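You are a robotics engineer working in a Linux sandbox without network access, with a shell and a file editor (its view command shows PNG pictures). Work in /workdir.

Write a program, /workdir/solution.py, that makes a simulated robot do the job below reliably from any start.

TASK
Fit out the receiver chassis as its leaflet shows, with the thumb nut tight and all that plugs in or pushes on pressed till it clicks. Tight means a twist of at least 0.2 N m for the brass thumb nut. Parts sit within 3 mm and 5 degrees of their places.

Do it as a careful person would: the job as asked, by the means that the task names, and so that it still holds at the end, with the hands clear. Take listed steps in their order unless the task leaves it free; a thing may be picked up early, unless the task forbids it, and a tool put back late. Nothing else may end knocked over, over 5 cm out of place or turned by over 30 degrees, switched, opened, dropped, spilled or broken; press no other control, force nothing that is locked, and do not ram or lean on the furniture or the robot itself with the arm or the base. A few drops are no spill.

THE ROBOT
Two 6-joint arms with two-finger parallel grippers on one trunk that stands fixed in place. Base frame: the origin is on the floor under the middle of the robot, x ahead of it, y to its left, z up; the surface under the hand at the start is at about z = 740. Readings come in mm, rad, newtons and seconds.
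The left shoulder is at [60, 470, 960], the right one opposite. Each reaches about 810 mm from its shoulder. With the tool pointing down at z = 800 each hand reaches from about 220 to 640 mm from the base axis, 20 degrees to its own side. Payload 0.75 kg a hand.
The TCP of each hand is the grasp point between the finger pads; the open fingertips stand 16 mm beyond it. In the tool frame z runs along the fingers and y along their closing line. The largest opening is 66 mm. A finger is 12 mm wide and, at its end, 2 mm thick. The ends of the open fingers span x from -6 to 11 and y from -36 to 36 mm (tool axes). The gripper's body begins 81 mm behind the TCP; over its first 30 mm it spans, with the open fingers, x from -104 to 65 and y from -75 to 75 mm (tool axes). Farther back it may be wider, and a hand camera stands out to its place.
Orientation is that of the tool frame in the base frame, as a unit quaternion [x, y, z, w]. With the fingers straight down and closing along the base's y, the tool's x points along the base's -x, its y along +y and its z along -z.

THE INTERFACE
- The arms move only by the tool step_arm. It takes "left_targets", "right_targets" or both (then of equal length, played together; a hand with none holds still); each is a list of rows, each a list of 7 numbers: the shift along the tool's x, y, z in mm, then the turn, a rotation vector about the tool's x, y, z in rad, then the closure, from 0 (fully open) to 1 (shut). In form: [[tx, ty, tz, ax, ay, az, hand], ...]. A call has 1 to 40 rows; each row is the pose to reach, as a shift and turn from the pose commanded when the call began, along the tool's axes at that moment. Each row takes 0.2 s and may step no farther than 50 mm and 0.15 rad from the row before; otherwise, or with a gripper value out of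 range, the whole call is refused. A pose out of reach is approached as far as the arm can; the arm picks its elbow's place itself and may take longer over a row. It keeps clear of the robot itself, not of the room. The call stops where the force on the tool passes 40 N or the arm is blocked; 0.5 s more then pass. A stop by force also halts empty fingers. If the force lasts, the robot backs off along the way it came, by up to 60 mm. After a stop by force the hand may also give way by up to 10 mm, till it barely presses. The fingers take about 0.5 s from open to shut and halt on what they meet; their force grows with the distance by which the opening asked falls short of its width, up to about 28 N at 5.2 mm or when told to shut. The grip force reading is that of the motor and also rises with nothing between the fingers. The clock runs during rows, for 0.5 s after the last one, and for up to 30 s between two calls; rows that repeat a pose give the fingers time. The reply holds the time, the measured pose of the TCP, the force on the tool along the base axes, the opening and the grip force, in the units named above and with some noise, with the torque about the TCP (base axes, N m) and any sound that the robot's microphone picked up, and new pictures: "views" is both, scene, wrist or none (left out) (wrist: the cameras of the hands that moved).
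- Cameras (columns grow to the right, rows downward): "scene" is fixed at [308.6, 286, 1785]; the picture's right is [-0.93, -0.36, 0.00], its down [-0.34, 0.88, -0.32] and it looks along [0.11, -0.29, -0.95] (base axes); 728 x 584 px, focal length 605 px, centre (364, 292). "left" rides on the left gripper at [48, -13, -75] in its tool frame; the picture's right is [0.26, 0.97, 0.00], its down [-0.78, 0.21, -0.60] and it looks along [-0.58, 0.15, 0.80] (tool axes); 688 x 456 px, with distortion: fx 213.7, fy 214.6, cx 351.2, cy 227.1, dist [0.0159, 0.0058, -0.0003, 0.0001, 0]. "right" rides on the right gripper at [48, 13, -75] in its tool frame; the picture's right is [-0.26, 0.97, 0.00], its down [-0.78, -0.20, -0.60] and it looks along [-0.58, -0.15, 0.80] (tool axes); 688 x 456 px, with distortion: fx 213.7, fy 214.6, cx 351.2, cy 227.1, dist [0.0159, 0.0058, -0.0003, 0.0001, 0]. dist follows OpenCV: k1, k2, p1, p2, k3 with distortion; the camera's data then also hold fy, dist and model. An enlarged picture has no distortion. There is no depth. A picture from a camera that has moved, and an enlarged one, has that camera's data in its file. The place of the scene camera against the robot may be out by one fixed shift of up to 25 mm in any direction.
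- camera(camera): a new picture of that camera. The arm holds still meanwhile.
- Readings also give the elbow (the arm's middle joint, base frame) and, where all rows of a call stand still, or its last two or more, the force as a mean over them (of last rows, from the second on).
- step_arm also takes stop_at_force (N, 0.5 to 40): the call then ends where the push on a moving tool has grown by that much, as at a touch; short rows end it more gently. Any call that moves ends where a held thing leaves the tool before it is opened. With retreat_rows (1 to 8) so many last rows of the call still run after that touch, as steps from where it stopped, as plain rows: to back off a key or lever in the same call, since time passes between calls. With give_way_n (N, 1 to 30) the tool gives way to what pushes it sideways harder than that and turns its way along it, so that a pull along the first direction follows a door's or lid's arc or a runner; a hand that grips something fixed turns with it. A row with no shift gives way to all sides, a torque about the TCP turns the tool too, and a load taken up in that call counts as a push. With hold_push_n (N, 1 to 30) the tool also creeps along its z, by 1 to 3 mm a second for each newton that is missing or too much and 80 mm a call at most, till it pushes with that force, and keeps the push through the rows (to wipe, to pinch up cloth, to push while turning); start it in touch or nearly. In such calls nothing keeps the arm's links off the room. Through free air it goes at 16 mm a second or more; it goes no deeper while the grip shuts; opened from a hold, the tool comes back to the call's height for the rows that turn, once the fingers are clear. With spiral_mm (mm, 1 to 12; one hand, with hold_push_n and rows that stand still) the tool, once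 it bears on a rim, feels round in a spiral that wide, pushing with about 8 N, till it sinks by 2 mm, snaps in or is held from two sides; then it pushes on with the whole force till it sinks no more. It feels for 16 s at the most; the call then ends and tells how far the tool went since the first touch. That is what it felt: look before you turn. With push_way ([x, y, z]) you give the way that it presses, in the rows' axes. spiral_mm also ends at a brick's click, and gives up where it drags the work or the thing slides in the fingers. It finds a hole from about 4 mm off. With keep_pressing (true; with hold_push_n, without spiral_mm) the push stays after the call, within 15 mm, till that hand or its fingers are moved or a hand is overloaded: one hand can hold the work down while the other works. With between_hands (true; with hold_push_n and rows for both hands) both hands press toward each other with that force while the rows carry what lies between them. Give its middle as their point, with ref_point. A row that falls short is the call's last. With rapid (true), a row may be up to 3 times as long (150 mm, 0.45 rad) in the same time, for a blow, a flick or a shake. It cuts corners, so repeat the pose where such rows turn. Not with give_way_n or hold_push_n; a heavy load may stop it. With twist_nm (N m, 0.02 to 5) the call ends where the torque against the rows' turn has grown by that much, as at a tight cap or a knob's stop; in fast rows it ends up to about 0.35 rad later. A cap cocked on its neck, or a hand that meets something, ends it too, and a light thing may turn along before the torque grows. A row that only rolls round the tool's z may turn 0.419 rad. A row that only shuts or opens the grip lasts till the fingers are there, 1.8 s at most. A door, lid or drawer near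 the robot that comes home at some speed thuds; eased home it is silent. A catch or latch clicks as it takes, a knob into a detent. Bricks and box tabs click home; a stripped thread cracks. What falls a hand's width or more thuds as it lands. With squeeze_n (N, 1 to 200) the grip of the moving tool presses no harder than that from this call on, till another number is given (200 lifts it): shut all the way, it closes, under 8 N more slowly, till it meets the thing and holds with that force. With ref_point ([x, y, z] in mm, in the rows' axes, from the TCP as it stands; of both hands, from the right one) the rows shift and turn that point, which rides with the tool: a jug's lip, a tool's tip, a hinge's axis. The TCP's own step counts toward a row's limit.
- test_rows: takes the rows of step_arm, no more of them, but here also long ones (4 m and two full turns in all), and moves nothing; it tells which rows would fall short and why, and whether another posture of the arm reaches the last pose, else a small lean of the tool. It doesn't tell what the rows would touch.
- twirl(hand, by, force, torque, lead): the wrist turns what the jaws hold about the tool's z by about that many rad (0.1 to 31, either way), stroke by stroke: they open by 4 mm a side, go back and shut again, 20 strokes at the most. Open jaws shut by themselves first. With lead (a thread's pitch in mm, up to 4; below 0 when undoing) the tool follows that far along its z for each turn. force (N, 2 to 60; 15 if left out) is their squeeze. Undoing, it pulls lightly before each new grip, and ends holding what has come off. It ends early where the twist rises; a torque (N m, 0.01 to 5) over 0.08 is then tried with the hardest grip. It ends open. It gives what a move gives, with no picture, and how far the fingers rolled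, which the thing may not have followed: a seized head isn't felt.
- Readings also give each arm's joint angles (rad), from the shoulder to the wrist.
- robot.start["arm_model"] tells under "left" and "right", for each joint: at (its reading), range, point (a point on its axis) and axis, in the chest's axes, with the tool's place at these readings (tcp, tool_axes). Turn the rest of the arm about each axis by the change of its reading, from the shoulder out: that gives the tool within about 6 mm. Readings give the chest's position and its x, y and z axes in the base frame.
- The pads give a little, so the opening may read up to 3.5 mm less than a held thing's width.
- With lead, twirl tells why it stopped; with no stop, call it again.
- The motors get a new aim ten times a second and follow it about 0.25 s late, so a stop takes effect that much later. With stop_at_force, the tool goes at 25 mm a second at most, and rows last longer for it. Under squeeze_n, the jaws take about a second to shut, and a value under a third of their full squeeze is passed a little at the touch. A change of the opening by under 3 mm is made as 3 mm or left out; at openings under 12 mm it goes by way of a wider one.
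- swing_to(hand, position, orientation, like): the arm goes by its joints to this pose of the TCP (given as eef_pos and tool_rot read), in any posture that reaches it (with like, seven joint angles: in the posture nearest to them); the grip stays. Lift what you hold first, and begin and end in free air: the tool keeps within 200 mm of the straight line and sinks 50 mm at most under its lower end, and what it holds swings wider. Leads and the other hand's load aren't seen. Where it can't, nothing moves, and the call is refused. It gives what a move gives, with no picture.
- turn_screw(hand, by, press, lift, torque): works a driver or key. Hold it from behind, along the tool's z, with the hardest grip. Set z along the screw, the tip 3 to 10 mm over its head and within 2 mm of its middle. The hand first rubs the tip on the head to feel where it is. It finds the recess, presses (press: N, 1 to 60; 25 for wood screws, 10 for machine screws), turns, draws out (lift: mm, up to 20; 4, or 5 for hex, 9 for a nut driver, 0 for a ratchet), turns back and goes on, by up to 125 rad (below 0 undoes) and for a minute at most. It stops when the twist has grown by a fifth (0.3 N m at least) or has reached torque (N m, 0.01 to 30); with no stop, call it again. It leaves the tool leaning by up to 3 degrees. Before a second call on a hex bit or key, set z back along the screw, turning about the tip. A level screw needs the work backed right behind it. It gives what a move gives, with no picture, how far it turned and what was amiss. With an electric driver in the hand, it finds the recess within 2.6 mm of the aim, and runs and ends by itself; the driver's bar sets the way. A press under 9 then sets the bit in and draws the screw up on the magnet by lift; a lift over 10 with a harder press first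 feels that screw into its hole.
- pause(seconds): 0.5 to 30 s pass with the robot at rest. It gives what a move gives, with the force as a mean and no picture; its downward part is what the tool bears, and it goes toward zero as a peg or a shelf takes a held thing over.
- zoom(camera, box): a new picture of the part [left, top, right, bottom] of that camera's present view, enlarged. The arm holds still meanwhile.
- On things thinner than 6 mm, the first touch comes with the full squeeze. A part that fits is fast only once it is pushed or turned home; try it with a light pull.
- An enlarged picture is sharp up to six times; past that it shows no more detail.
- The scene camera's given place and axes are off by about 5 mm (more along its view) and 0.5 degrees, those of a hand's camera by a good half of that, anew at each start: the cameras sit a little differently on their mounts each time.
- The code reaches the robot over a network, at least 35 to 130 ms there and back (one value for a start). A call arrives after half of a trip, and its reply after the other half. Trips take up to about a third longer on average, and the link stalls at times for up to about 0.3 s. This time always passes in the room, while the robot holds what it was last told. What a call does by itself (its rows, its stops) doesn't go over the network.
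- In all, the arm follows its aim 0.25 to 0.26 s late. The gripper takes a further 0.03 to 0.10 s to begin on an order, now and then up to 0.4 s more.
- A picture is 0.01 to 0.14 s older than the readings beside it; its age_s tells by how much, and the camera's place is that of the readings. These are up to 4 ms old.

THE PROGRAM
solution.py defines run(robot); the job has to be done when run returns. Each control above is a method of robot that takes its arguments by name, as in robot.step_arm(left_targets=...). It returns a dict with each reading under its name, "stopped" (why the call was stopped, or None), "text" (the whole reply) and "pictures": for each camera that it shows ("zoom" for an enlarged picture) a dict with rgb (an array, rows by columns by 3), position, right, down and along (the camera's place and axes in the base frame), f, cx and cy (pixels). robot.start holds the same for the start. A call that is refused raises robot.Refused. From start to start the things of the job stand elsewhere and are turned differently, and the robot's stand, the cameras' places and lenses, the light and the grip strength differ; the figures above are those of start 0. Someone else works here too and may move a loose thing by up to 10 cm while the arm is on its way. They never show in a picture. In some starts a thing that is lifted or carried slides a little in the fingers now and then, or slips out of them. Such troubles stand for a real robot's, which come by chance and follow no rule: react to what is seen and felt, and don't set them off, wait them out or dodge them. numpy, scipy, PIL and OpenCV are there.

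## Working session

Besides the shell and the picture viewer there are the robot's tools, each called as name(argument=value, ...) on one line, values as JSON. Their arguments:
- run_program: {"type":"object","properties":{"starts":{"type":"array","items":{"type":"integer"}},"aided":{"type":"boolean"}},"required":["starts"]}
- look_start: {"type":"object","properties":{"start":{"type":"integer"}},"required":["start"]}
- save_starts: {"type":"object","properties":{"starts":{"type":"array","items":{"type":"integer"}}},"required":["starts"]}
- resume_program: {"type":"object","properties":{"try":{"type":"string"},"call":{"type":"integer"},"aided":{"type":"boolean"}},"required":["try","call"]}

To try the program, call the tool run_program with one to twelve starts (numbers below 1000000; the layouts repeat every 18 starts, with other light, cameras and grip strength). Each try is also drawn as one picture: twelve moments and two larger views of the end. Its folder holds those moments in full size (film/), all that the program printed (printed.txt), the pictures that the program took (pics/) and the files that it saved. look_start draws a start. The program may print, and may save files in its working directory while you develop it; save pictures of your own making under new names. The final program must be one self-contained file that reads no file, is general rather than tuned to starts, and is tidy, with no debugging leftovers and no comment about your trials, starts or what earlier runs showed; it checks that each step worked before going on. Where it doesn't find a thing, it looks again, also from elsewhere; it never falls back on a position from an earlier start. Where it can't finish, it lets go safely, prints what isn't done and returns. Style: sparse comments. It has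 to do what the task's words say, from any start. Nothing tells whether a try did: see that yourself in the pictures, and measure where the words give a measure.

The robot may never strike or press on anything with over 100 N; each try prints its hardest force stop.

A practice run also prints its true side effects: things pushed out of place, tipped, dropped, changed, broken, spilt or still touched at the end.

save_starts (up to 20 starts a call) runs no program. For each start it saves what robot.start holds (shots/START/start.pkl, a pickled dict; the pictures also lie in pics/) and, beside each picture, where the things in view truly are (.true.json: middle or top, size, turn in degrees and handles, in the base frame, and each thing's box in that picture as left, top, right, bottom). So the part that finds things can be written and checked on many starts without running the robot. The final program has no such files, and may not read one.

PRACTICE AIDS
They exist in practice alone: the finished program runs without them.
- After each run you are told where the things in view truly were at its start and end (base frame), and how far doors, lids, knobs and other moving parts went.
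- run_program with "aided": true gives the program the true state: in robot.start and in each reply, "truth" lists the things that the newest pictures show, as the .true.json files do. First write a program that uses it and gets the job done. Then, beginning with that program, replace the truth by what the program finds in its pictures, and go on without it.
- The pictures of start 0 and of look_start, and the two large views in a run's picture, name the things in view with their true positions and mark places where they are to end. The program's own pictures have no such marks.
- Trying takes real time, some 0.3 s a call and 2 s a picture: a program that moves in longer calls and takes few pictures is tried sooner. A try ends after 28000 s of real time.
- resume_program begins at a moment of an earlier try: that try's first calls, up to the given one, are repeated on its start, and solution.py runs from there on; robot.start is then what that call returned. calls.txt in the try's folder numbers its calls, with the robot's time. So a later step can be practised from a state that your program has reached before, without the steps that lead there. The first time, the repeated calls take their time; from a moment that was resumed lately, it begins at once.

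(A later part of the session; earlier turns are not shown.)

```bash
cd /workdir; ls; wc -l src/*.py
```

```text
dev
pics
runs
shots
solution.py
src
start0
   63 src/a_head.py
  134 src/b_shapes.py
  121 src/c_models.py
  204 src/d_fit.py
  147 src/e_find.py
   69 src/f_chain.py
   85 src/g_hand.py
  237 src/h_arm.py
  141 src/i_world.py
  173 src/j_plan.py
  428 src/k_job.py
 1802 total
```

```bash
cd /workdir; cat src/a_head.py src/b_shapes.py src/c_models.py
```

```text
"""Fits out the receiver chassis as its leaflet shows."""
import re
from copy import copy
from functools import cached_property
from itertools import product

import cv2
import numpy as np
from scipy.linalg import block_diag
from scipy.ndimage import gaussian_filter1d
from scipy.spatial import ConvexHull
from scipy.spatial.transform import Rotation

UP = np.array([0.0, 0.0, 1.0])
TABLE = 740.0


def turn(vector):
    return Rotation.from_rotvec(vector).as_matrix()


def turn_of(matrix):
    return Rotation.from_matrix(matrix).as_rotvec()


def unit(v):
    return v / np.maximum(np.linalg.norm(v, axis=-1, keepdims=True), 1e-9)


def norm(v):
    return float(np.linalg.norm(v))


def pose(position=(0, 0, 0), axes=None):
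    T = np.eye(4)
    T[:3, 3] = position
    if axes is not None:
        T[:3, :3] = axes
    return T


def inverse(T):
    return pose(-T[:3, :3].T @ T[:3, 3], T[:3, :3].T)


def apply(T, points):
    return np.asarray(points, float) @ T[:3, :3].T + T[:3, 3]


def nudged(T, twist):
    """T shifted by twist[:3] and turned about its own origin by twist[3:]."""
    return pose(T[:3, 3] + twist[:3], turn(twist[3:]) @ T[:3, :3])


def raised(T, height):
    return pose(T[:3, 3] + height * UP, T[:3, :3])


def gap(A, B):
    """The twist that takes B to A."""
    return np.r_[A[:3, 3] - B[:3, 3], turn_of(A[:3, :3] @ B[:3, :3].T)]


# ---------------------------------------------------------------- shapes

GREY = (128, 128, 128)


def shaded(colour, upward):
    return np.asarray(colour, float) * (0.72 + 0.28 * np.clip(upward, -0.5, 1))[..., None]


class Round:
    """A solid of revolution. Rows are (radius, height, colour of the band that ends there)."""

    def __init__(self, *rows):
        self.r = np.array([row[0] for row in rows], float)
        self.z = np.array([row[1] for row in rows], float)
        self.colour = np.array([row[2] for row in rows[1:]], float)
        self.height, self.radius = self.z.max(), self.r.max()
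        self.middle = np.array([0, 0, (self.height + self.z.min()) / 2])
        self.reach = np.hypot(self.radius, self.height - self.middle[2]) + 0.1

    @cached_property
    def field(self):
        """Distance by radius and height, with the space under any overhang counted as solid."""
        along = np.arange(0, len(self.r) - 0.9, 0.2)
        r, z = (np.interp(along, np.arange(len(v)), v) for v in (self.r, self.z))
        return np.hypot(np.maximum(np.arange(90)[:, None, None] - r, 0), np.maximum(np.arange(170)[:, None] - z, 0)).min(-1)

    def distance(self, points):
        r, z = np.hypot(points[:, 0], points[:, 1]) + 0.5, points[:, 2] + 0.5
        return self.field[np.minimum(r, 89).astype(int), np.clip(z, 0, 169).astype(int)]

    def hit(self, eye, rays):
        dr, dz = np.diff(self.r), np.diff(self.z)
        flat = np.abs(dz) < 1e-6
        slope = dr / np.where(flat, 1, dz)
        dx, dy, dh = rays[:, :1], rays[:, 1:2], rays[:, 2:]
        r_eye = self.r[:-1] + slope * (eye[2] - self.z[:-1])
        a = dx * dx + dy * dy - (slope * dh) ** 2
        b = eye[0] * dx + eye[1] * dy - r_eye * slope * dh
        c = eye[0] ** 2 + eye[1] ** 2 - r_eye ** 2
        with np.errstate(all="ignore"):
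            t = (-b - np.sign(dz) * np.sqrt(b * b - a * c)) / a
            share = (eye[2] + t * dh - self.z[:-1]) / dz
            tf = (self.z[:-1][flat] - eye[2]) / dh
            t[:, flat] = tf
            share[:, flat] = (np.hypot(eye[0] + tf * dx, eye[1] + tf * dy) - self.r[:-1][flat]) / dr[flat]
            t = np.where((share >= 0) & (share <= 1) & (t > 0), t, np.inf)
        band = t.argmin(1)
        return t[np.arange(len(t)), band], shaded(self.colour, -dr / np.hypot(dr, dz))[band]

    def edges(self, eye, spacing):
        """Points and tangents along the rims and the outline, and the profile place of each."""
        points, tangents, places = [], [], []
        for i, (r, z) in enumerate(zip(self.r, self.z)):
            n = int(np.clip(2 * np.pi * r / spacing, 8, 72)) if r else 0
            a = (np.arange(n) + 0.37 * i) * 2 * np.pi / max(n, 1)
            points.append(np.c_[r * np.cos(a), r * np.sin(a), np.full(n, z)])
            tangents.append(np.c_[-np.sin(a), np.cos(a), np.zeros(n)])
            places.append(np.full(n, float(i)))
        far, side = np.hypot(eye[0], eye[1]), np.arctan2(eye[1], eye[0])
        for i, (dr, dz) in enumerate(zip(np.diff(self.r), np.diff(self.z))):
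            r_eye = self.r[i] + dr / dz * (eye[2] - self.z[i]) if dz > 1.5 else np.inf
            if abs(r_eye) >= far:
                continue
            n = int(np.clip(dz / spacing, 1, 20))
            s = (np.arange(n) + 0.5) / n
            for a in side + np.arccos(r_eye / far) * np.array([-1, 1]):
                r = self.r[i] + s * dr
                points.append(np.c_[r * np.cos(a), r * np.sin(a), self.z[i] + s * dz])
                tangents.append(np.tile(unit(np.array([dr * np.cos(a), dr * np.sin(a), dz])), (n, 1)))
                places.append(i + s)
        return np.vstack(points), np.vstack(tangents), np.concatenate(places)


class Block:
    """A convex solid round its corners. It hides things; its own edges aren't used."""

    def __init__(self, corners, colour):
        self.corners, self.colour = np.array(corners, float), colour
        self.planes = np.unique(ConvexHull(self.corners).equations.round(6), axis=0)
        self.middle = (self.corners.min(0) + self.corners.max(0)) / 2
        self.reach = np.linalg.norm(self.corners - self.middle, axis=1).max()

    def distance(self, points):
        return np.maximum((points @ self.planes[:, :3].T + self.planes[:, 3]).max(1), 0)

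    def hit(self, eye, rays):
        rate = rays @ self.planes[:, :3].T
        t = -(self.planes[:, :3] @ eye + self.planes[:, 3]) / np.where(rate == 0, 1e-12, rate)
        enter = np.where(rate < 0, t, -np.inf)
        first, last = enter.max(1), np.where(rate >= 0, t, np.inf).min(1)
        colours = shaded(self.colour, self.planes[:, 2])[enter.argmax(1)]
        return np.where((first < last) & (first > 0), first, np.inf), colours


def box(x, y, z):
    return [(a, b, c) for a in x for b in y for c in z]


class Body:
    """A shape at a place. Its doubt holds the spreads of its shift (mm) and of its lean (rad) about the pivot height."""

    def __init__(self, kind, shape, place, doubt=None):
        self.kind, self.shape, self.place, self.doubt = kind, shape, place, doubt
        self.seat, self.pivot, self.home, self.hidden, self.worth = None, 0.0, False, False, 1.0

    @property
    def outside(self):
        return GLASS.get(self.kind, self.shape)

    @property
    def foot(self):
        return self.place[:3, 3]


def cast(eye, rays, bodies):
    """Depth, colour and body number of what each ray meets first."""
    depth = np.full(len(rays), 1e4)
    colour = np.tile(np.array(GREY, float), (len(rays), 1))
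    owner = np.full(len(rays), -1)
    for number, body in enumerate(bodies):
        to_middle = apply(body.place, body.shape.middle) - eye
        along = rays @ to_middle
        near = np.flatnonzero((to_middle @ to_middle - along ** 2 < body.shape.reach ** 2)
                              & (along > -body.shape.reach) & (along - body.shape.reach < depth))
        if len(near):
            axes = body.place[:3, :3]
            t, c = body.shape.hit((eye - body.foot) @ axes, rays[near] @ axes)
            first = t < depth[near]
            near = near[first]
            depth[near], colour[near], owner[near] = t[first], c[first], number
    return depth, colour, owner


# ---------------------------------------------------------------- the kit

BLACK, BROWN, CREAM, STEEL = (52, 49, 47), (72, 48, 36), (225, 214, 190), (145, 145, 143)
RED, YELLOW, GREEN, BLUE = (170, 52, 40), (232, 176, 38), (60, 122, 70), (55, 80, 150)
COPPER, BRASS, WIRE = (140, 68, 26), (128, 88, 22), (105, 42, 12)
MIRROR, MICA, SHEEN, DECK_GREY = (72, 68, 62), (152, 152, 150), (130, 114, 97), (135, 128, 120)

DECK = 46.0
SOCKETS = {
    "long": (-64, 130, (127, 38, 30)), "medium": (-64, 82, (162, 124, 26)), "short": (-64, 34, (41, 89, 51)),
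    "ECH3": (0, 74, (100, 33, 28)), "IF1": (0, 22, (141, 81, 47)), "EF1": (0, -30, None),
    "IF2": (0, -82, (141, 81, 47)), "EF2": (0, -134, None),
    "volts": (64, 44, (178, 166, 147)), "EL3": (64, -14, (40, 37, 38)), "32uF": (64, -72, (39, 58, 114)),
    "AZ1": (64, -130, (149, 120, 55)),
}
SHAFTS = {"volume": (-66, -24), "tone": (-66, -76), "tuning": (-66, -130)}
POST = (60.5, 109.8)


def socket_shape(ring):
    start = [(19.6, 0, ring), (16.8, 0, ring)] if ring else [(16.8, 0, BROWN)]
    return Round(*start, (16.8, 12.5, BROWN), (14.8, 14, BROWN), (13.1, 12.2, BROWN), (13.1, 2, (55, 30, 16)),
                 (10.9, 2, (40, 24, 14)), (0, 2, ring or (50, 32, 22)))


def chassis_bodies(place):
    """The bare chassis; place is the middle of its deck."""
    x, y = 97.5, 160.0
    post = Round((27, 0, BLACK), (27, 0.4, BLACK), (9, 0.4, (39, 36, 34)), (9, 20, CREAM), (6.5, 24, CREAM),
                 (2.5, 24, CREAM), (2.5, 52, (205, 190, 170)), (1.8, 52.5, SHEEN), (0, 52.5, SHEEN))
    shaft = Round((6, 0, BRASS), (6, 3.1, BRASS), (3, 3.1, BRASS), (3, 13.1, SHEEN), (1.6, 14.3, SHEEN), (0, 14.3, SHEEN))
    bodies = [Body("deck", Block(box((-x, x), (-y, y), (-40, -0.05)), DECK_GREY), place),
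              Body("vanes", Block(box((-23.5, 16.5), (101, 154), (0, 31)), (110, 108, 108)), place),
              Body("post", post, place @ pose((*POST, 0)))]
    bodies += [Body(name, socket_shape(s[2]), place @ pose((*s[:2], 0))) for name, s in SOCKETS.items()]
    return bodies + [Body(name, shaft, place @ pose((*s, 0))) for name, s in SHAFTS.items()]


def surroundings(place):
    """What to keep away from: the leaflet that leans behind the chassis, and the kit that lies to its left."""
    leaflet = box((190, 330), (-228, 208), (-DECK,)) + box((335,), (-228, 208), (220,))
    return [Body("leaflet", Block(leaflet, GREY), place), Body("other kit", Block(box((-125, 200), (392, 700), (-DECK, 25)), GREY), place)]


def plug_foot(colour, collar=14.8):
    return [(0, 0, colour), (11.8, 0, colour), (12.6, 0.8, colour), (12.6, 12.1, colour), (collar, 12.1, colour), (collar, 20.6, colour)]


def coil(colour):
    return Round(*plug_foot(colour), (13.8, 22, colour), (11.8, 22, colour), (11.8, 28, colour), (12.4, 28, colour), (12.4, 42.3, COPPER),
                 (11.8, 42.3, colour), (11.8, 56.9, colour), (11, 58, colour), (3.8, 58, colour), (0, 58, BLACK))


def can(colour, radius, height):
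    return Round(*plug_foot(BLACK, radius), (radius, 21.3, BLACK), (radius, height - 3.3, colour), (radius - 3.2, height, colour),
                 (5, height, colour), (0, height, SHEEN))


def bulb(belly, middle, neck, height, colour):
    return Round(*plug_foot(BLACK), (12.7, 21.7, BLACK), (belly - 1.8, middle - 13, colour), (belly, middle, colour),
                 (belly - 0.8, middle + 8, colour), (11.3, neck, colour), (11, height - 8.7, MIRROR), (9.8, height - 5.2, MIRROR),
                 (5.6, height - 1.4, MIRROR), (0, height, MIRROR))


def clear_tube(height):
    """What shows of a clear tube: its foot and the works inside the glass."""
    return Round(*plug_foot(BLACK), (13.2, 22, BLACK), (6.8, 22, MIRROR), (6.8, 29.2, STEEL), (10.4, 29.2, MICA), (10.4, 29.6, MICA),
                 (6.8, 29.6, MICA), (6.8, height - 18.3, STEEL), (10.4, height - 18.3, MICA), (10.4, height - 17.9, MICA),
                 (0, height - 17.9, MICA), (0, height - 7.1, STEEL), (10.6, height - 7.1, STEEL), (8, height - 2.3, (122, 115, 110)),
                 (0, height - 2.3, SHEEN))


def knob(colour, radius):
    return Round((0, 0, colour), (radius, 0, colour), (radius, 2.3, colour), (radius - 2.1, 3, colour), (radius - 2, 15.7, colour),
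                 (radius - 2.6, 17.9, colour), (radius - 5, 17.9, colour), (0, 17.9, (138, 96, 28)))


SHAPES = {
    "transformer": Round((11, 0, WIRE), (26.5, 0, WIRE), (28, 3, WIRE), (28, 7, WIRE), (28, 21.2, (215, 195, 105)), (28, 23.8, WIRE),
                         (26.7, 27, WIRE), (24, 28, WIRE), (13, 28, WIRE), (10.8, 26.6, WIRE), (10.8, 0, (45, 22, 10))),
    "plate": Round((3, 0, STEEL), (21.9, 0, STEEL), (21.9, 2.5, STEEL), (8.8, 2.5, (126, 116, 105)), (8.8, 12, (175, 175, 170)),
                   (4, 12, (127, 116, 103)), (3, 10.5, SHEEN), (3, 0, (55, 52, 46))),
    "nut": Round((3, 0, BRASS), (8, 0, BRASS), (8, 6, BRASS), (12.2, 6, BRASS), (12.2, 13.8, BRASS), (11.5, 15, BRASS),
                 (3, 15, (114, 74, 13)), (3, 0, (55, 36, 11))),
    "black knob": knob((46, 44, 42), 11.9), "brown knob": knob((68, 44, 34), 17.9),
    "voltage plug": Round(*plug_foot(CREAM), (13.5, 21.8, CREAM), (12.5, 21.8, CREAM), (12.5, 35.8, CREAM), (0, 35.8, CREAM)),
    "red coil": coil(RED), "yellow coil": coil(YELLOW), "green coil": coil(GREEN),
    "copper can": can((130, 64, 26), 16.8, 70), "capacitor": can(BLUE, 15.7, 76),
    "short tube": clear_tube(76), "tall tube": clear_tube(104),
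    "screen": Round((18, 0, STEEL), (19.6, 0, STEEL), (19.6, 8, (118, 120, 122)), (18.6, 9, (175, 168, 162)), (18.6, 79.5, STEEL), (17, 82.2, STEEL),
                    (8.7, 82.5, (172, 146, 120)), (8.7, 40, (85, 80, 75)), (0, 40, (70, 66, 62))),
    "red tube": bulb(16.3, 46.5, 69, 84, (123, 40, 30)), "yellow tube": bulb(17.6, 52, 76, 92, (139, 111, 47)),
}
GLASS = {"short tube": bulb(15, 44, 62, 76, MICA), "tall tube": bulb(19.5, 58, 88, 104, MICA)}

# Width where a part is gripped, and heights above its foot that suit the fingertips, the best first.
GRIPS = {
    "transformer": (56, (9, 13)), "plate": (18, (4.5,)), "nut": (24.4, (5,)), "black knob": (20, (5,)), "brown knob": (32, (5,)),
    "voltage plug": (25.4, (23.5,)), "red coil": (24, (34, 42)), "yellow coil": (24, (34, 42)), "green coil": (24, (34, 42)),
    "copper can": (34, (44, 52)), "capacitor": (32, (50, 58)), "screen": (39, (60, 67)),
    "short tube": (23, (60,)), "tall tube": (23, (86,)), "red tube": (23, (67,)), "yellow tube": (23, (76,)),
}
# Height of a part's foot above the deck where it first meets its seat, where it rests, and where it is home.
LEVELS = {"transformer": (24, 1, 1), "plate": (52.5, 29, 29), "nut": (52.5, 47.5, 41),
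          "black knob": (14, 5.3, 4), "brown knob": (14, 5.3, 4), "screen": (78, 1.8, 0.5)}
SEATS = {"post": POST, **SHAFTS, **{name: socket[:2] for name, socket in SOCKETS.items()}}
STEPS = [
    [("transformer", "post")], [("plate", "post")], [("nut", "post")],
    [("black knob", "volume"), ("black knob", "tone"), ("brown knob", "tuning")],
    [("voltage plug", "volts"), ("green coil", "short"), ("yellow coil", "medium"), ("red coil", "long")],
    [("capacitor", "32uF"), ("copper can", "IF2"), ("copper can", "IF1")],
    [("short tube", "EF1"), ("short tube", "EF2")],
    [("screen", "EF1"), ("screen", "EF2")],
    [("tall tube", "EL3"), ("yellow tube", "AZ1"), ("red tube", "ECH3")],
]


def levels(kind):
    return LEVELS.get(kind, (13, 3.3, 2))
```

```bash
cd /workdir; cat src/d_fit.py src/e_find.py
```

```text
# ---------------------------------------------------------------- fitting shapes to pictures

class View:
    """A picture with its lens. Camera axes are right, down and along."""

    def __init__(self, picture):
        self.rgb = cv2.GaussianBlur(np.asarray(picture["rgb"], np.float32), (0, 0), 0.7)
        self.f = np.array([picture["f"], picture.get("fy") or picture["f"]], float)
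        self.dist = np.zeros(5) if picture.get("dist") is None else np.asarray(picture["dist"], float)
        self.centre = np.array([picture["cx"], picture["cy"]], float) - (0 if self.dist.any() else 0.5)
        self.size = np.array(self.rgb.shape[1::-1])
        u, _, v = np.linalg.svd(np.column_stack([picture["right"], picture["down"], picture["along"]]))
        self.given = pose(picture["position"], u @ v)
        self.hidden = np.zeros(self.rgb.shape[:2], np.uint8)

    def pixels(self, points):
        xy = points[..., :2] / np.maximum(points[..., 2:], 1e-3)
        x, y = xy[..., 0], xy[..., 1]
        k1, k2, p1, p2, k3 = self.dist
        r2 = np.minimum(x * x + y * y, 5.0)
        bent = xy * (1 + r2 * (k1 + r2 * (k2 + r2 * k3)))[..., None]
        bent += np.stack([2 * p1 * x * y + p2 * (r2 + 2 * x * x), p1 * (r2 + 2 * y * y) + 2 * p2 * x * y], -1)
        return bent * self.f + self.centre

    def rays(self, pixels):
        ray = np.concatenate([(pixels - self.centre) / self.f, np.ones(pixels.shape[:-1] + (1,))], -1)
        for _ in range(8 if self.dist.any() else 0):
            ray[..., :2] += 0.8 * (pixels - self.pixels(ray)) / self.f
        return unit(ray)

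    def slopes(self, points):
        """How the pixels change with the points: (n, 2, 3)."""
        return np.stack([self.pixels(points + d) - self.pixels(points - d) for d in 0.05 * np.eye(3)], -1) / 0.1

    def shows(self, points, margin=3):
        pixels = self.pixels(points)
        inside = (points[..., 2] > 15) & ((pixels > margin) & (pixels < self.size - 1 - margin)).all(-1)
        pixels = np.clip(pixels, 0, self.size - 1).astype(int)
        return inside & ((self.hidden[pixels[..., 1], pixels[..., 0]] == 0) | (margin < 0))

    def sample(self, pixels):
        grid = pixels.reshape(len(pixels), -1, 2).astype(np.float32)
        values = cv2.remap(self.rgb, grid, None, cv2.INTER_LINEAR, borderMode=cv2.BORDER_REPLICATE)
        return values.reshape(pixels.shape[:-1] + (3,))


class Outline:
    """The edges of the chosen bodies that a view should show, with the change of colour across each."""

    def __init__(self, view, camera, bodies, chosen, spacing=5.0):
        eye, to_camera = camera[:3, 3], inverse(camera)
        parts = [[np.zeros((0, 3))], [np.zeros((0, 3))], [np.zeros(0)], [np.zeros(0, int)]]
        for number in chosen:
            body = bodies[number]
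            if not isinstance(body.shape, Round):
                continue
            middle = apply(to_camera @ body.place, body.shape.middle)
            span = body.shape.reach / max(middle[2], 1) * view.f[0] * 2
            if middle[2] < -body.shape.reach or (middle[2] > body.shape.reach and not view.shows(middle, -span)):
                continue
            local, tangent, place = body.shape.edges(apply(inverse(body.place), eye), spacing * norm(middle) / view.f[0])
            for store, values in zip(parts, (local, tangent @ body.place[:3, :3].T, place, np.full(len(local), number))):
                store.append(values)
        local, tangent, place, owner = (np.concatenate(p) for p in parts)
        self.view, self.local, self.profile, self.owner = view, local, place, owner
        points = apply(to_camera, self.world(bodies))
        keep = np.flatnonzero(view.shows(points))
        points, slopes = points[keep], view.slopes(points[keep])
        way = unit(np.einsum("nij,nj->ni", slopes, tangent[keep] @ camera[:3, :3]))
        normal = np.c_[-way[:, 1], way[:, 0]]
        across = np.einsum("nij,nj->ni", np.linalg.pinv(slopes), normal)

        def look(index, offset):
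            both = np.vstack([points[index] + offset * across[index], points[index] - offset * across[index]])
            return [v.reshape(2, len(index), *v.shape[1:]) for v in cast(eye, unit(both) @ camera[:3, :3].T, bodies)]

        seen = np.arange(len(keep))
        seen = seen[look(seen, 0.1)[0].max(0) > np.linalg.norm(points, axis=1) - 0.3]
        depth, colour, hit = look(seen, 1.3)
        step = colour[0] - colour[1]
        strong = np.linalg.norm(step, axis=1) > 28
        distance = np.linalg.norm(points[seen], axis=1)
        brink = (hit[0] != hit[1]) & (hit == owner[keep[seen]]).any(0)
        good = (strong | brink) & (depth.min(0) > distance - 8)
        pale = (colour.min((0, 2)) > 80) & view.dist.any()       # seen from near by, shade decides which side is the brighter
        self.step = np.where((strong & ~pale)[:, None], unit(step), 0)[good]
        self.normal = normal[seen[good]]
        keep = keep[seen[good]]
        self.local, self.profile, self.owner = local[keep], place[keep], owner[keep]

    def world(self, bodies):
        places = np.array([body.place for body in bodies])[self.owner]
        return np.einsum("nij,nj->ni", places[:, :3, :3], self.local) + places[:, :3, 3]

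    def strength(self, pixels, offsets):
        """How much the picture looks like each edge, at these offsets along its normal."""
        along = np.c_[self.normal[:, 1], -self.normal[:, 0]][:, None]
        grid = pixels[:, None] + offsets[None, :, None] * self.normal[:, None]
        half = 0.8 * self.normal[:, None]
        change = sum(self.view.sample(grid + k * along + half) - self.view.sample(grid + k * along - half)
                     for k in (-1.5, 0, 1.5)) / 3
        size = np.linalg.norm(change, axis=-1)
        match = np.einsum("nsc,nc->ns", change, self.step)
        return np.where(self.step.any(1)[:, None], 1.6 * match - 0.6 * size, 0.7 * size)

    def measure(self, pixels, reach):
        """Offset to the likeliest edge within reach, and the trust in it."""
        pitch = max(0.5, reach / 16)
        offsets = np.arange(-reach - pitch, reach + 1.5 * pitch, pitch)
        s = self.strength(pixels, offsets)
        peak = (s[:, 1:-1] >= s[:, :-2]) & (s[:, 1:-1] > s[:, 2:]) & (s[:, 1:-1] > 3)
        worth = np.where(peak, s[:, 1:-1] / (np.abs(s[:, 1:-1]) + 12), 0)
        best = (worth * np.exp(-1.0 * (offsets[1:-1] / reach) ** 2)).argmax(1)
        rows = np.arange(len(s))
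        a, b, c = s[rows, best], s[rows, best + 1], s[rows, best + 2]
        fine = np.clip(0.5 * (a - c) / np.minimum(a - 2 * b + c, -1e-6), -0.5, 0.5)
        return offsets[best + 1] + fine * pitch, worth[rows, best]


def lean_axes(body):
    """The twists that a body's five freedoms stand for: three shifts and two leans."""
    B = np.zeros((6, 5))
    B[:3, :3], B[3:, 3:] = body.place[:3, :3], body.place[:3, :2]
    B[:3, 3:] = body.pivot * np.c_[body.place[:3, 1], -body.place[:3, 0]]
    return B


class Fit:
    """Moves the camera and the bodies in doubt till the edges of the chosen ones lie on those of the view.

    The bodies stay as they are; places tells where they fit. A carried body moves with the camera.
    """

    def __init__(self, view, camera, spread, bodies, chosen, reaches, start=None, doubts=None, carried=None):
        self.view, self.given, self.bodies = view, bodies, [copy(body) for body in bodies]
        doubts = {bodies.index(body): (doubts or {}).get(body, body.doubt) for body in chosen}
        chosen, carried = list(doubts), bodies.index(carried) if carried else None
        loose = [n for n in chosen if doubts[n] is not None]
        slot = {n: slice(6 + 5 * i, 11 + 5 * i) for i, n in enumerate(loose)}
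        bases = {n: lean_axes(bodies[n]) for n in loose}
        prior = block_diag(np.linalg.inv(spread), *[np.diag(doubts[n] ** -2.0) for n in loose])
        state = np.zeros(len(prior))
        if start is not None:
            state[:6] = gap(start, camera)

        def place():
            self.camera = nudged(camera, state[:6])
            for n in loose:
                moved = nudged(bodies[n].place, bases[n] @ state[slot[n]])
                self.bodies[n].place = self.camera @ inverse(camera) @ moved if n == carried else moved

        place()
        for reach in reaches:
            outline = Outline(view, self.camera, self.bodies, chosen)
            for _ in range(2):
                J, miss, trust = self.rows(outline, reach, slot, bases, len(state), carried)
                share = 1 / (1 + np.bincount(outline.owner, trust, len(bodies)) / 25)[outline.owner]
                step = np.zeros(len(state))
                for _ in range(5):
                    weight = trust * share / (1 + ((miss - J @ step) / max(reach / 3, 0.7)) ** 2) ** 2 / max(reach / 4, 0.6) ** 2
                    information = J.T @ (J * weight[:, None]) + prior
                    step = np.linalg.solve(information, J.T @ (weight * miss) - prior @ state)
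                state += step
                place()
        self.owner, self.agree = outline.owner, np.minimum(trust / 0.5, 1) * np.exp(-0.5 * ((miss - J @ step) / 0.9) ** 2)
        self.spread = np.linalg.inv(information)[:6, :6]
        self.places = {body: fitted.place for body, fitted in zip(bodies, self.bodies)}

    def edges_of(self, bodies):
        return np.isin(self.owner, [self.given.index(body) for body in bodies])

    def count(self, bodies):
        return int(self.edges_of(bodies).sum())

    def support(self, bodies):
        """The share of these bodies' edges that the picture bears out."""
        return float(self.agree[self.edges_of(bodies)].sum()) / max(self.count(bodies), 1)

    def rows(self, outline, reach, slot, bases, size, carried):
        J = np.zeros((len(outline.owner), size))
        if not len(J):
            return J, np.zeros(0), np.zeros(0)
        world = outline.world(self.bodies)
        points = apply(inverse(self.camera), world)
        miss, trust = outline.measure(outline.view.pixels(points), reach)
        pull = np.einsum("ni,nij->nj", outline.normal, outline.view.slopes(points)) @ self.camera[:3, :3].T
        J[:, :6] = -np.c_[pull, np.cross(world - self.camera[:3, 3], pull)] * (outline.owner != carried)[:, None]
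        for n in slot:
            own = outline.owner == n
            J[own, slot[n]] = np.c_[pull[own], np.cross(world[own] - self.bodies[n].foot, pull[own])] @ bases[n]
        return J, miss, trust


def spreads(shift, turn_by):
    return np.diag(np.r_[np.broadcast_to(shift, 3), np.broadcast_to(turn_by, 3)] ** 2.0)


FIXED = spreads(1e-3, 1e-6)


def standing(doubt):
    return np.array([doubt, doubt, 1e-2, 1e-4, 1e-4])


# ---------------------------------------------------------------- searching a picture

LEAST_WORTH = 0.62


def tints(rgb):
    """Brightness and hue, scaled so that a distance of one is a plain difference."""
    log = np.log(np.asarray(rgb, np.float32) + 14)
    chroma = np.stack([log[..., 0] - log[..., 1], (log[..., 0] + log[..., 1]) / 2 - log[..., 2]], -1)
    chroma /= 0.13 + 0.22 * np.linalg.norm(chroma, axis=-1, keepdims=True)
    return np.concatenate([log.mean(-1, keepdims=True) / 0.42, chroma], -1).astype(np.float32)


def alike(a, b):
    d = a - b
    return np.exp(-0.5 * np.einsum("...c,...c->...", d, d))


def in_strips(function, picture, height=150, rim=10):
    """Works through a big picture in overlapping strips, to spare memory."""
    return np.concatenate([function(picture[max(top - rim, 0):top + height + rim])[min(top, rim):][:height]
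                           for top in range(0, len(picture), height)])


def ridge_maps(rgb):
    """For eight directions, how near each pixel is to an edge that faces that way, from 0 to 255."""
    log = cv2.GaussianBlur(np.log(rgb + 14).astype(np.float32), (0, 0), 0.8)
    dx, dy = cv2.Sobel(log, -1, 1, 0, scale=0.125), cv2.Sobel(log, -1, 0, 1, scale=0.125)
    xx, yy, xy = (dx * dx).sum(-1), (dy * dy).sum(-1), (dx * dy).sum(-1)
    size, angle = np.sqrt(xx + yy), 0.5 * np.arctan2(2 * xy, xx - yy)
    strength = size ** 2 / (size ** 2 + 0.035 ** 2)
    maps = [(255 * strength * np.clip(np.cos(2 * (angle - k * np.pi / 8)) * 3 - 2, 0, 1)).round().astype(np.uint8) for k in range(8)]
    return np.dstack([cv2.GaussianBlur(cv2.dilate(m, np.ones((3, 3))), (0, 0), 1.0) for m in maps])


class Search:
    """Scores places for a set of bodies by the colours that they would show there."""

    def __init__(self, view, camera):
        self.view, self.camera = view, camera
        points = apply(inverse(camera), grid((300, 720), (-340, 400), 10, TABLE))
        table = np.median(view.sample(view.pixels(points[view.shows(points)])[None]), axis=(0, 1))
        self.tints = in_strips(lambda rgb: tints(cv2.GaussianBlur(rgb, (0, 0), 1.0) * (128 / table)), view.rgb)
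        self.table = tints(GREY)
        self.ridges = in_strips(lambda rgb: ridge_maps(rgb * (128 / table)), view.rgb)

    def pattern(self, bodies, pitch, most):
        """Points on and round the bodies, the tint of each, and which of them lie on the bodies."""
        eye, main = self.camera[:3, 3], bodies[0]
        middle = apply(main.place, main.shape.middle)
        way = unit(middle - eye)
        right = unit(np.cross(way, [1.0, 0.1, 0.2]))
        steps = np.arange(-main.shape.reach - 8, main.shape.reach + 8, pitch)
        plane = (middle + steps[:, None, None] * right + steps[None, :, None] * np.cross(way, right)).reshape(-1, 3)
        rays = unit(plane - eye)
        depth, colour, owner = cast(eye, rays, bodies)
        inside = (owner >= 0).reshape(len(steps), -1).astype(np.uint8)
        away = cv2.distanceTransform(1 - inside, cv2.DIST_L2, 3).ravel() * pitch
        _, band = np.unique(np.round(colour / 12), axis=0, return_inverse=True)
        groups = [np.flatnonzero((band.ravel() == b) & (owner >= 0)) for b in np.unique(band)]
        groups = [g[np.linspace(0, len(g) - 1, min(most, (len(g) + 1) // 2)).astype(int)] for g in groups if len(g)]
        ring = np.flatnonzero((away > 3) & (away < 6.5))
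        picks = np.concatenate(groups + [ring[np.linspace(0, len(ring) - 1, 18).astype(int)]])
        points = np.where(owner[:, None] >= 0, eye + rays * depth[:, None], plane)
        return points[picks], tints(colour[picks]), owner[picks] >= 0

    def scores(self, pattern, shifts):
        if len(shifts) > 600:
            return np.concatenate([self.scores(pattern, some) for some in np.array_split(shifts, len(shifts) // 500 + 1)])
        points, wanted, inside = pattern
        local = apply(inverse(self.camera), points)[None] + (shifts @ self.camera[:3, :3])[:, None]
        pixels = self.view.pixels(local.astype(np.float32)).astype(np.float32)
        seen = cv2.remap(self.tints, pixels, None, cv2.INTER_LINEAR, borderValue=tuple(map(float, self.table)))
        own, table = alike(seen, wanted), alike(seen, self.table)
        distinct = 1 - alike(wanted[inside], self.table)
        gain = ((own - table)[:, inside] @ distinct) / (distinct @ distinct)
        return gain * (0.5 + 0.5 * own[:, inside].mean(1)) * (0.6 + 0.4 * table[:, ~inside].mean(1))

    def edge_scores(self, body, shifts, most):
        outline = Outline(self.view, self.camera, [body], [0])
        if len(outline.owner) < 8:
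            return np.zeros(len(shifts))
        picks = np.linspace(0, len(outline.owner) - 1, min(most, len(outline.owner))).astype(int)
        local = apply(inverse(self.camera), outline.world([body])[picks])[None] + (shifts @ self.camera[:3, :3])[:, None]
        pixels = np.clip(self.view.pixels(local), 0, self.view.size - 1).round().astype(int)
        way = np.round(np.arctan2(outline.normal[picks, 1], outline.normal[picks, 0]) * 8 / np.pi).astype(int) % 8
        return self.ridges[pixels[..., 1], pixels[..., 0], way].mean(1) / 255

    def chassis(self, place, bodies):
        """The best place for the chassis with the bodies that it carries."""
        points, wanted, inside = self.pattern(bodies, 3, 10)
        points, place = apply(inverse(place), points), pose((550, 0, TABLE + DECK))
        for span, pitch, angles in (((150, 260), 6, np.arange(-30, 31, 3)), ((7, 7), 1.5, np.arange(-2.5, 2.6, 0.5))):
            shifts = grid((-span[0], span[0]), (-span[1], span[1]), pitch)
            turned = [nudged(place, np.r_[0, 0, 0, angle * UP]) for angle in np.radians(angles)]
            scores = np.array([self.scores((apply(T, points), wanted, inside), shifts) for T in turned])
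            angle, shift = np.unravel_index(scores.argmax(), scores.shape)
            place = nudged(turned[angle], np.r_[shifts[shift], 0, 0, 0])
        return place

    def candidates(self, kind, places, count):
        """The best places on the table for a standing part, with their scores."""
        score = np.zeros(len(places))
        cells = np.floor(places[:, :2] / np.clip((self.camera[2, 3] - TABLE) / 5, 50, 110)) @ [1, 1000]
        for cell in np.unique(cells):
            own = np.flatnonzero(cells == cell)
            middle = places[own].mean(0)
            body, shifts = Body(kind, SHAPES[kind], pose(middle)), places[own] - middle
            score[own] = self.scores(self.pattern([body], 2.0, 7), shifts) + self.edge_scores(body, shifts, 50)
        found = []
        for _ in range(count):
            best = score.argmax()
            if score[best] <= 0.02:
                break
            body, shifts = Body(kind, SHAPES[kind], pose(places[best])), grid((-4, 4), (-4, 4), 0.8)
            colour = self.scores(self.pattern([body], 1.5, 20), shifts)
            fine = (colour + self.edge_scores(body, shifts, 200)).argmax()
            found.append((colour[fine], places[best] + shifts[fine]))
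            score[np.linalg.norm(places - places[best], axis=1) < 14] = 0
        return found


def grid(x, y, pitch, z=0.0):
    X, Y = np.meshgrid(np.arange(x[0], x[1] + 0.01, pitch), np.arange(y[0], y[1] + 0.01, pitch))
    return np.c_[X.ravel(), Y.ravel(), np.full(X.size, z)]


def find_parts(search, wanted, known, ruled_out, places):
    """The wanted kinds of part among the places, as bodies; known are the bodies already accounted for."""
    offers = []
    for kind in sorted(set(wanted)):
        for colour, foot in search.candidates(kind, places, 4 + 2 * wanted.count(kind)):
            body = Body(kind, SHAPES[kind], pose(foot), standing(1))
            fit = Fit(search.view, search.camera, FIXED, known + [body], [body], (5, 2.5), None, {body: standing(3)})
            body.place, body.worth = fit.places[body], fit.support([body]) * min(1, fit.count([body]) / 40) + 0.6 * max(colour, 0.15)
            body.why = (fit.support([body]), colour)
            offers.append(body)
    found, wanted = [], list(wanted)
    for body in sorted(offers, key=lambda body: -body.worth):
        taken = [other for other in known + found if other.kind in SHAPES] + [other for other in ruled_out if other.kind == body.kind]
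        if body.worth > LEAST_WORTH and body.kind in wanted and all(norm(other.foot - body.foot) > 22 for other in taken):
            found.append(body)
            wanted.remove(body.kind)
    search.offers = offers
    return found
```

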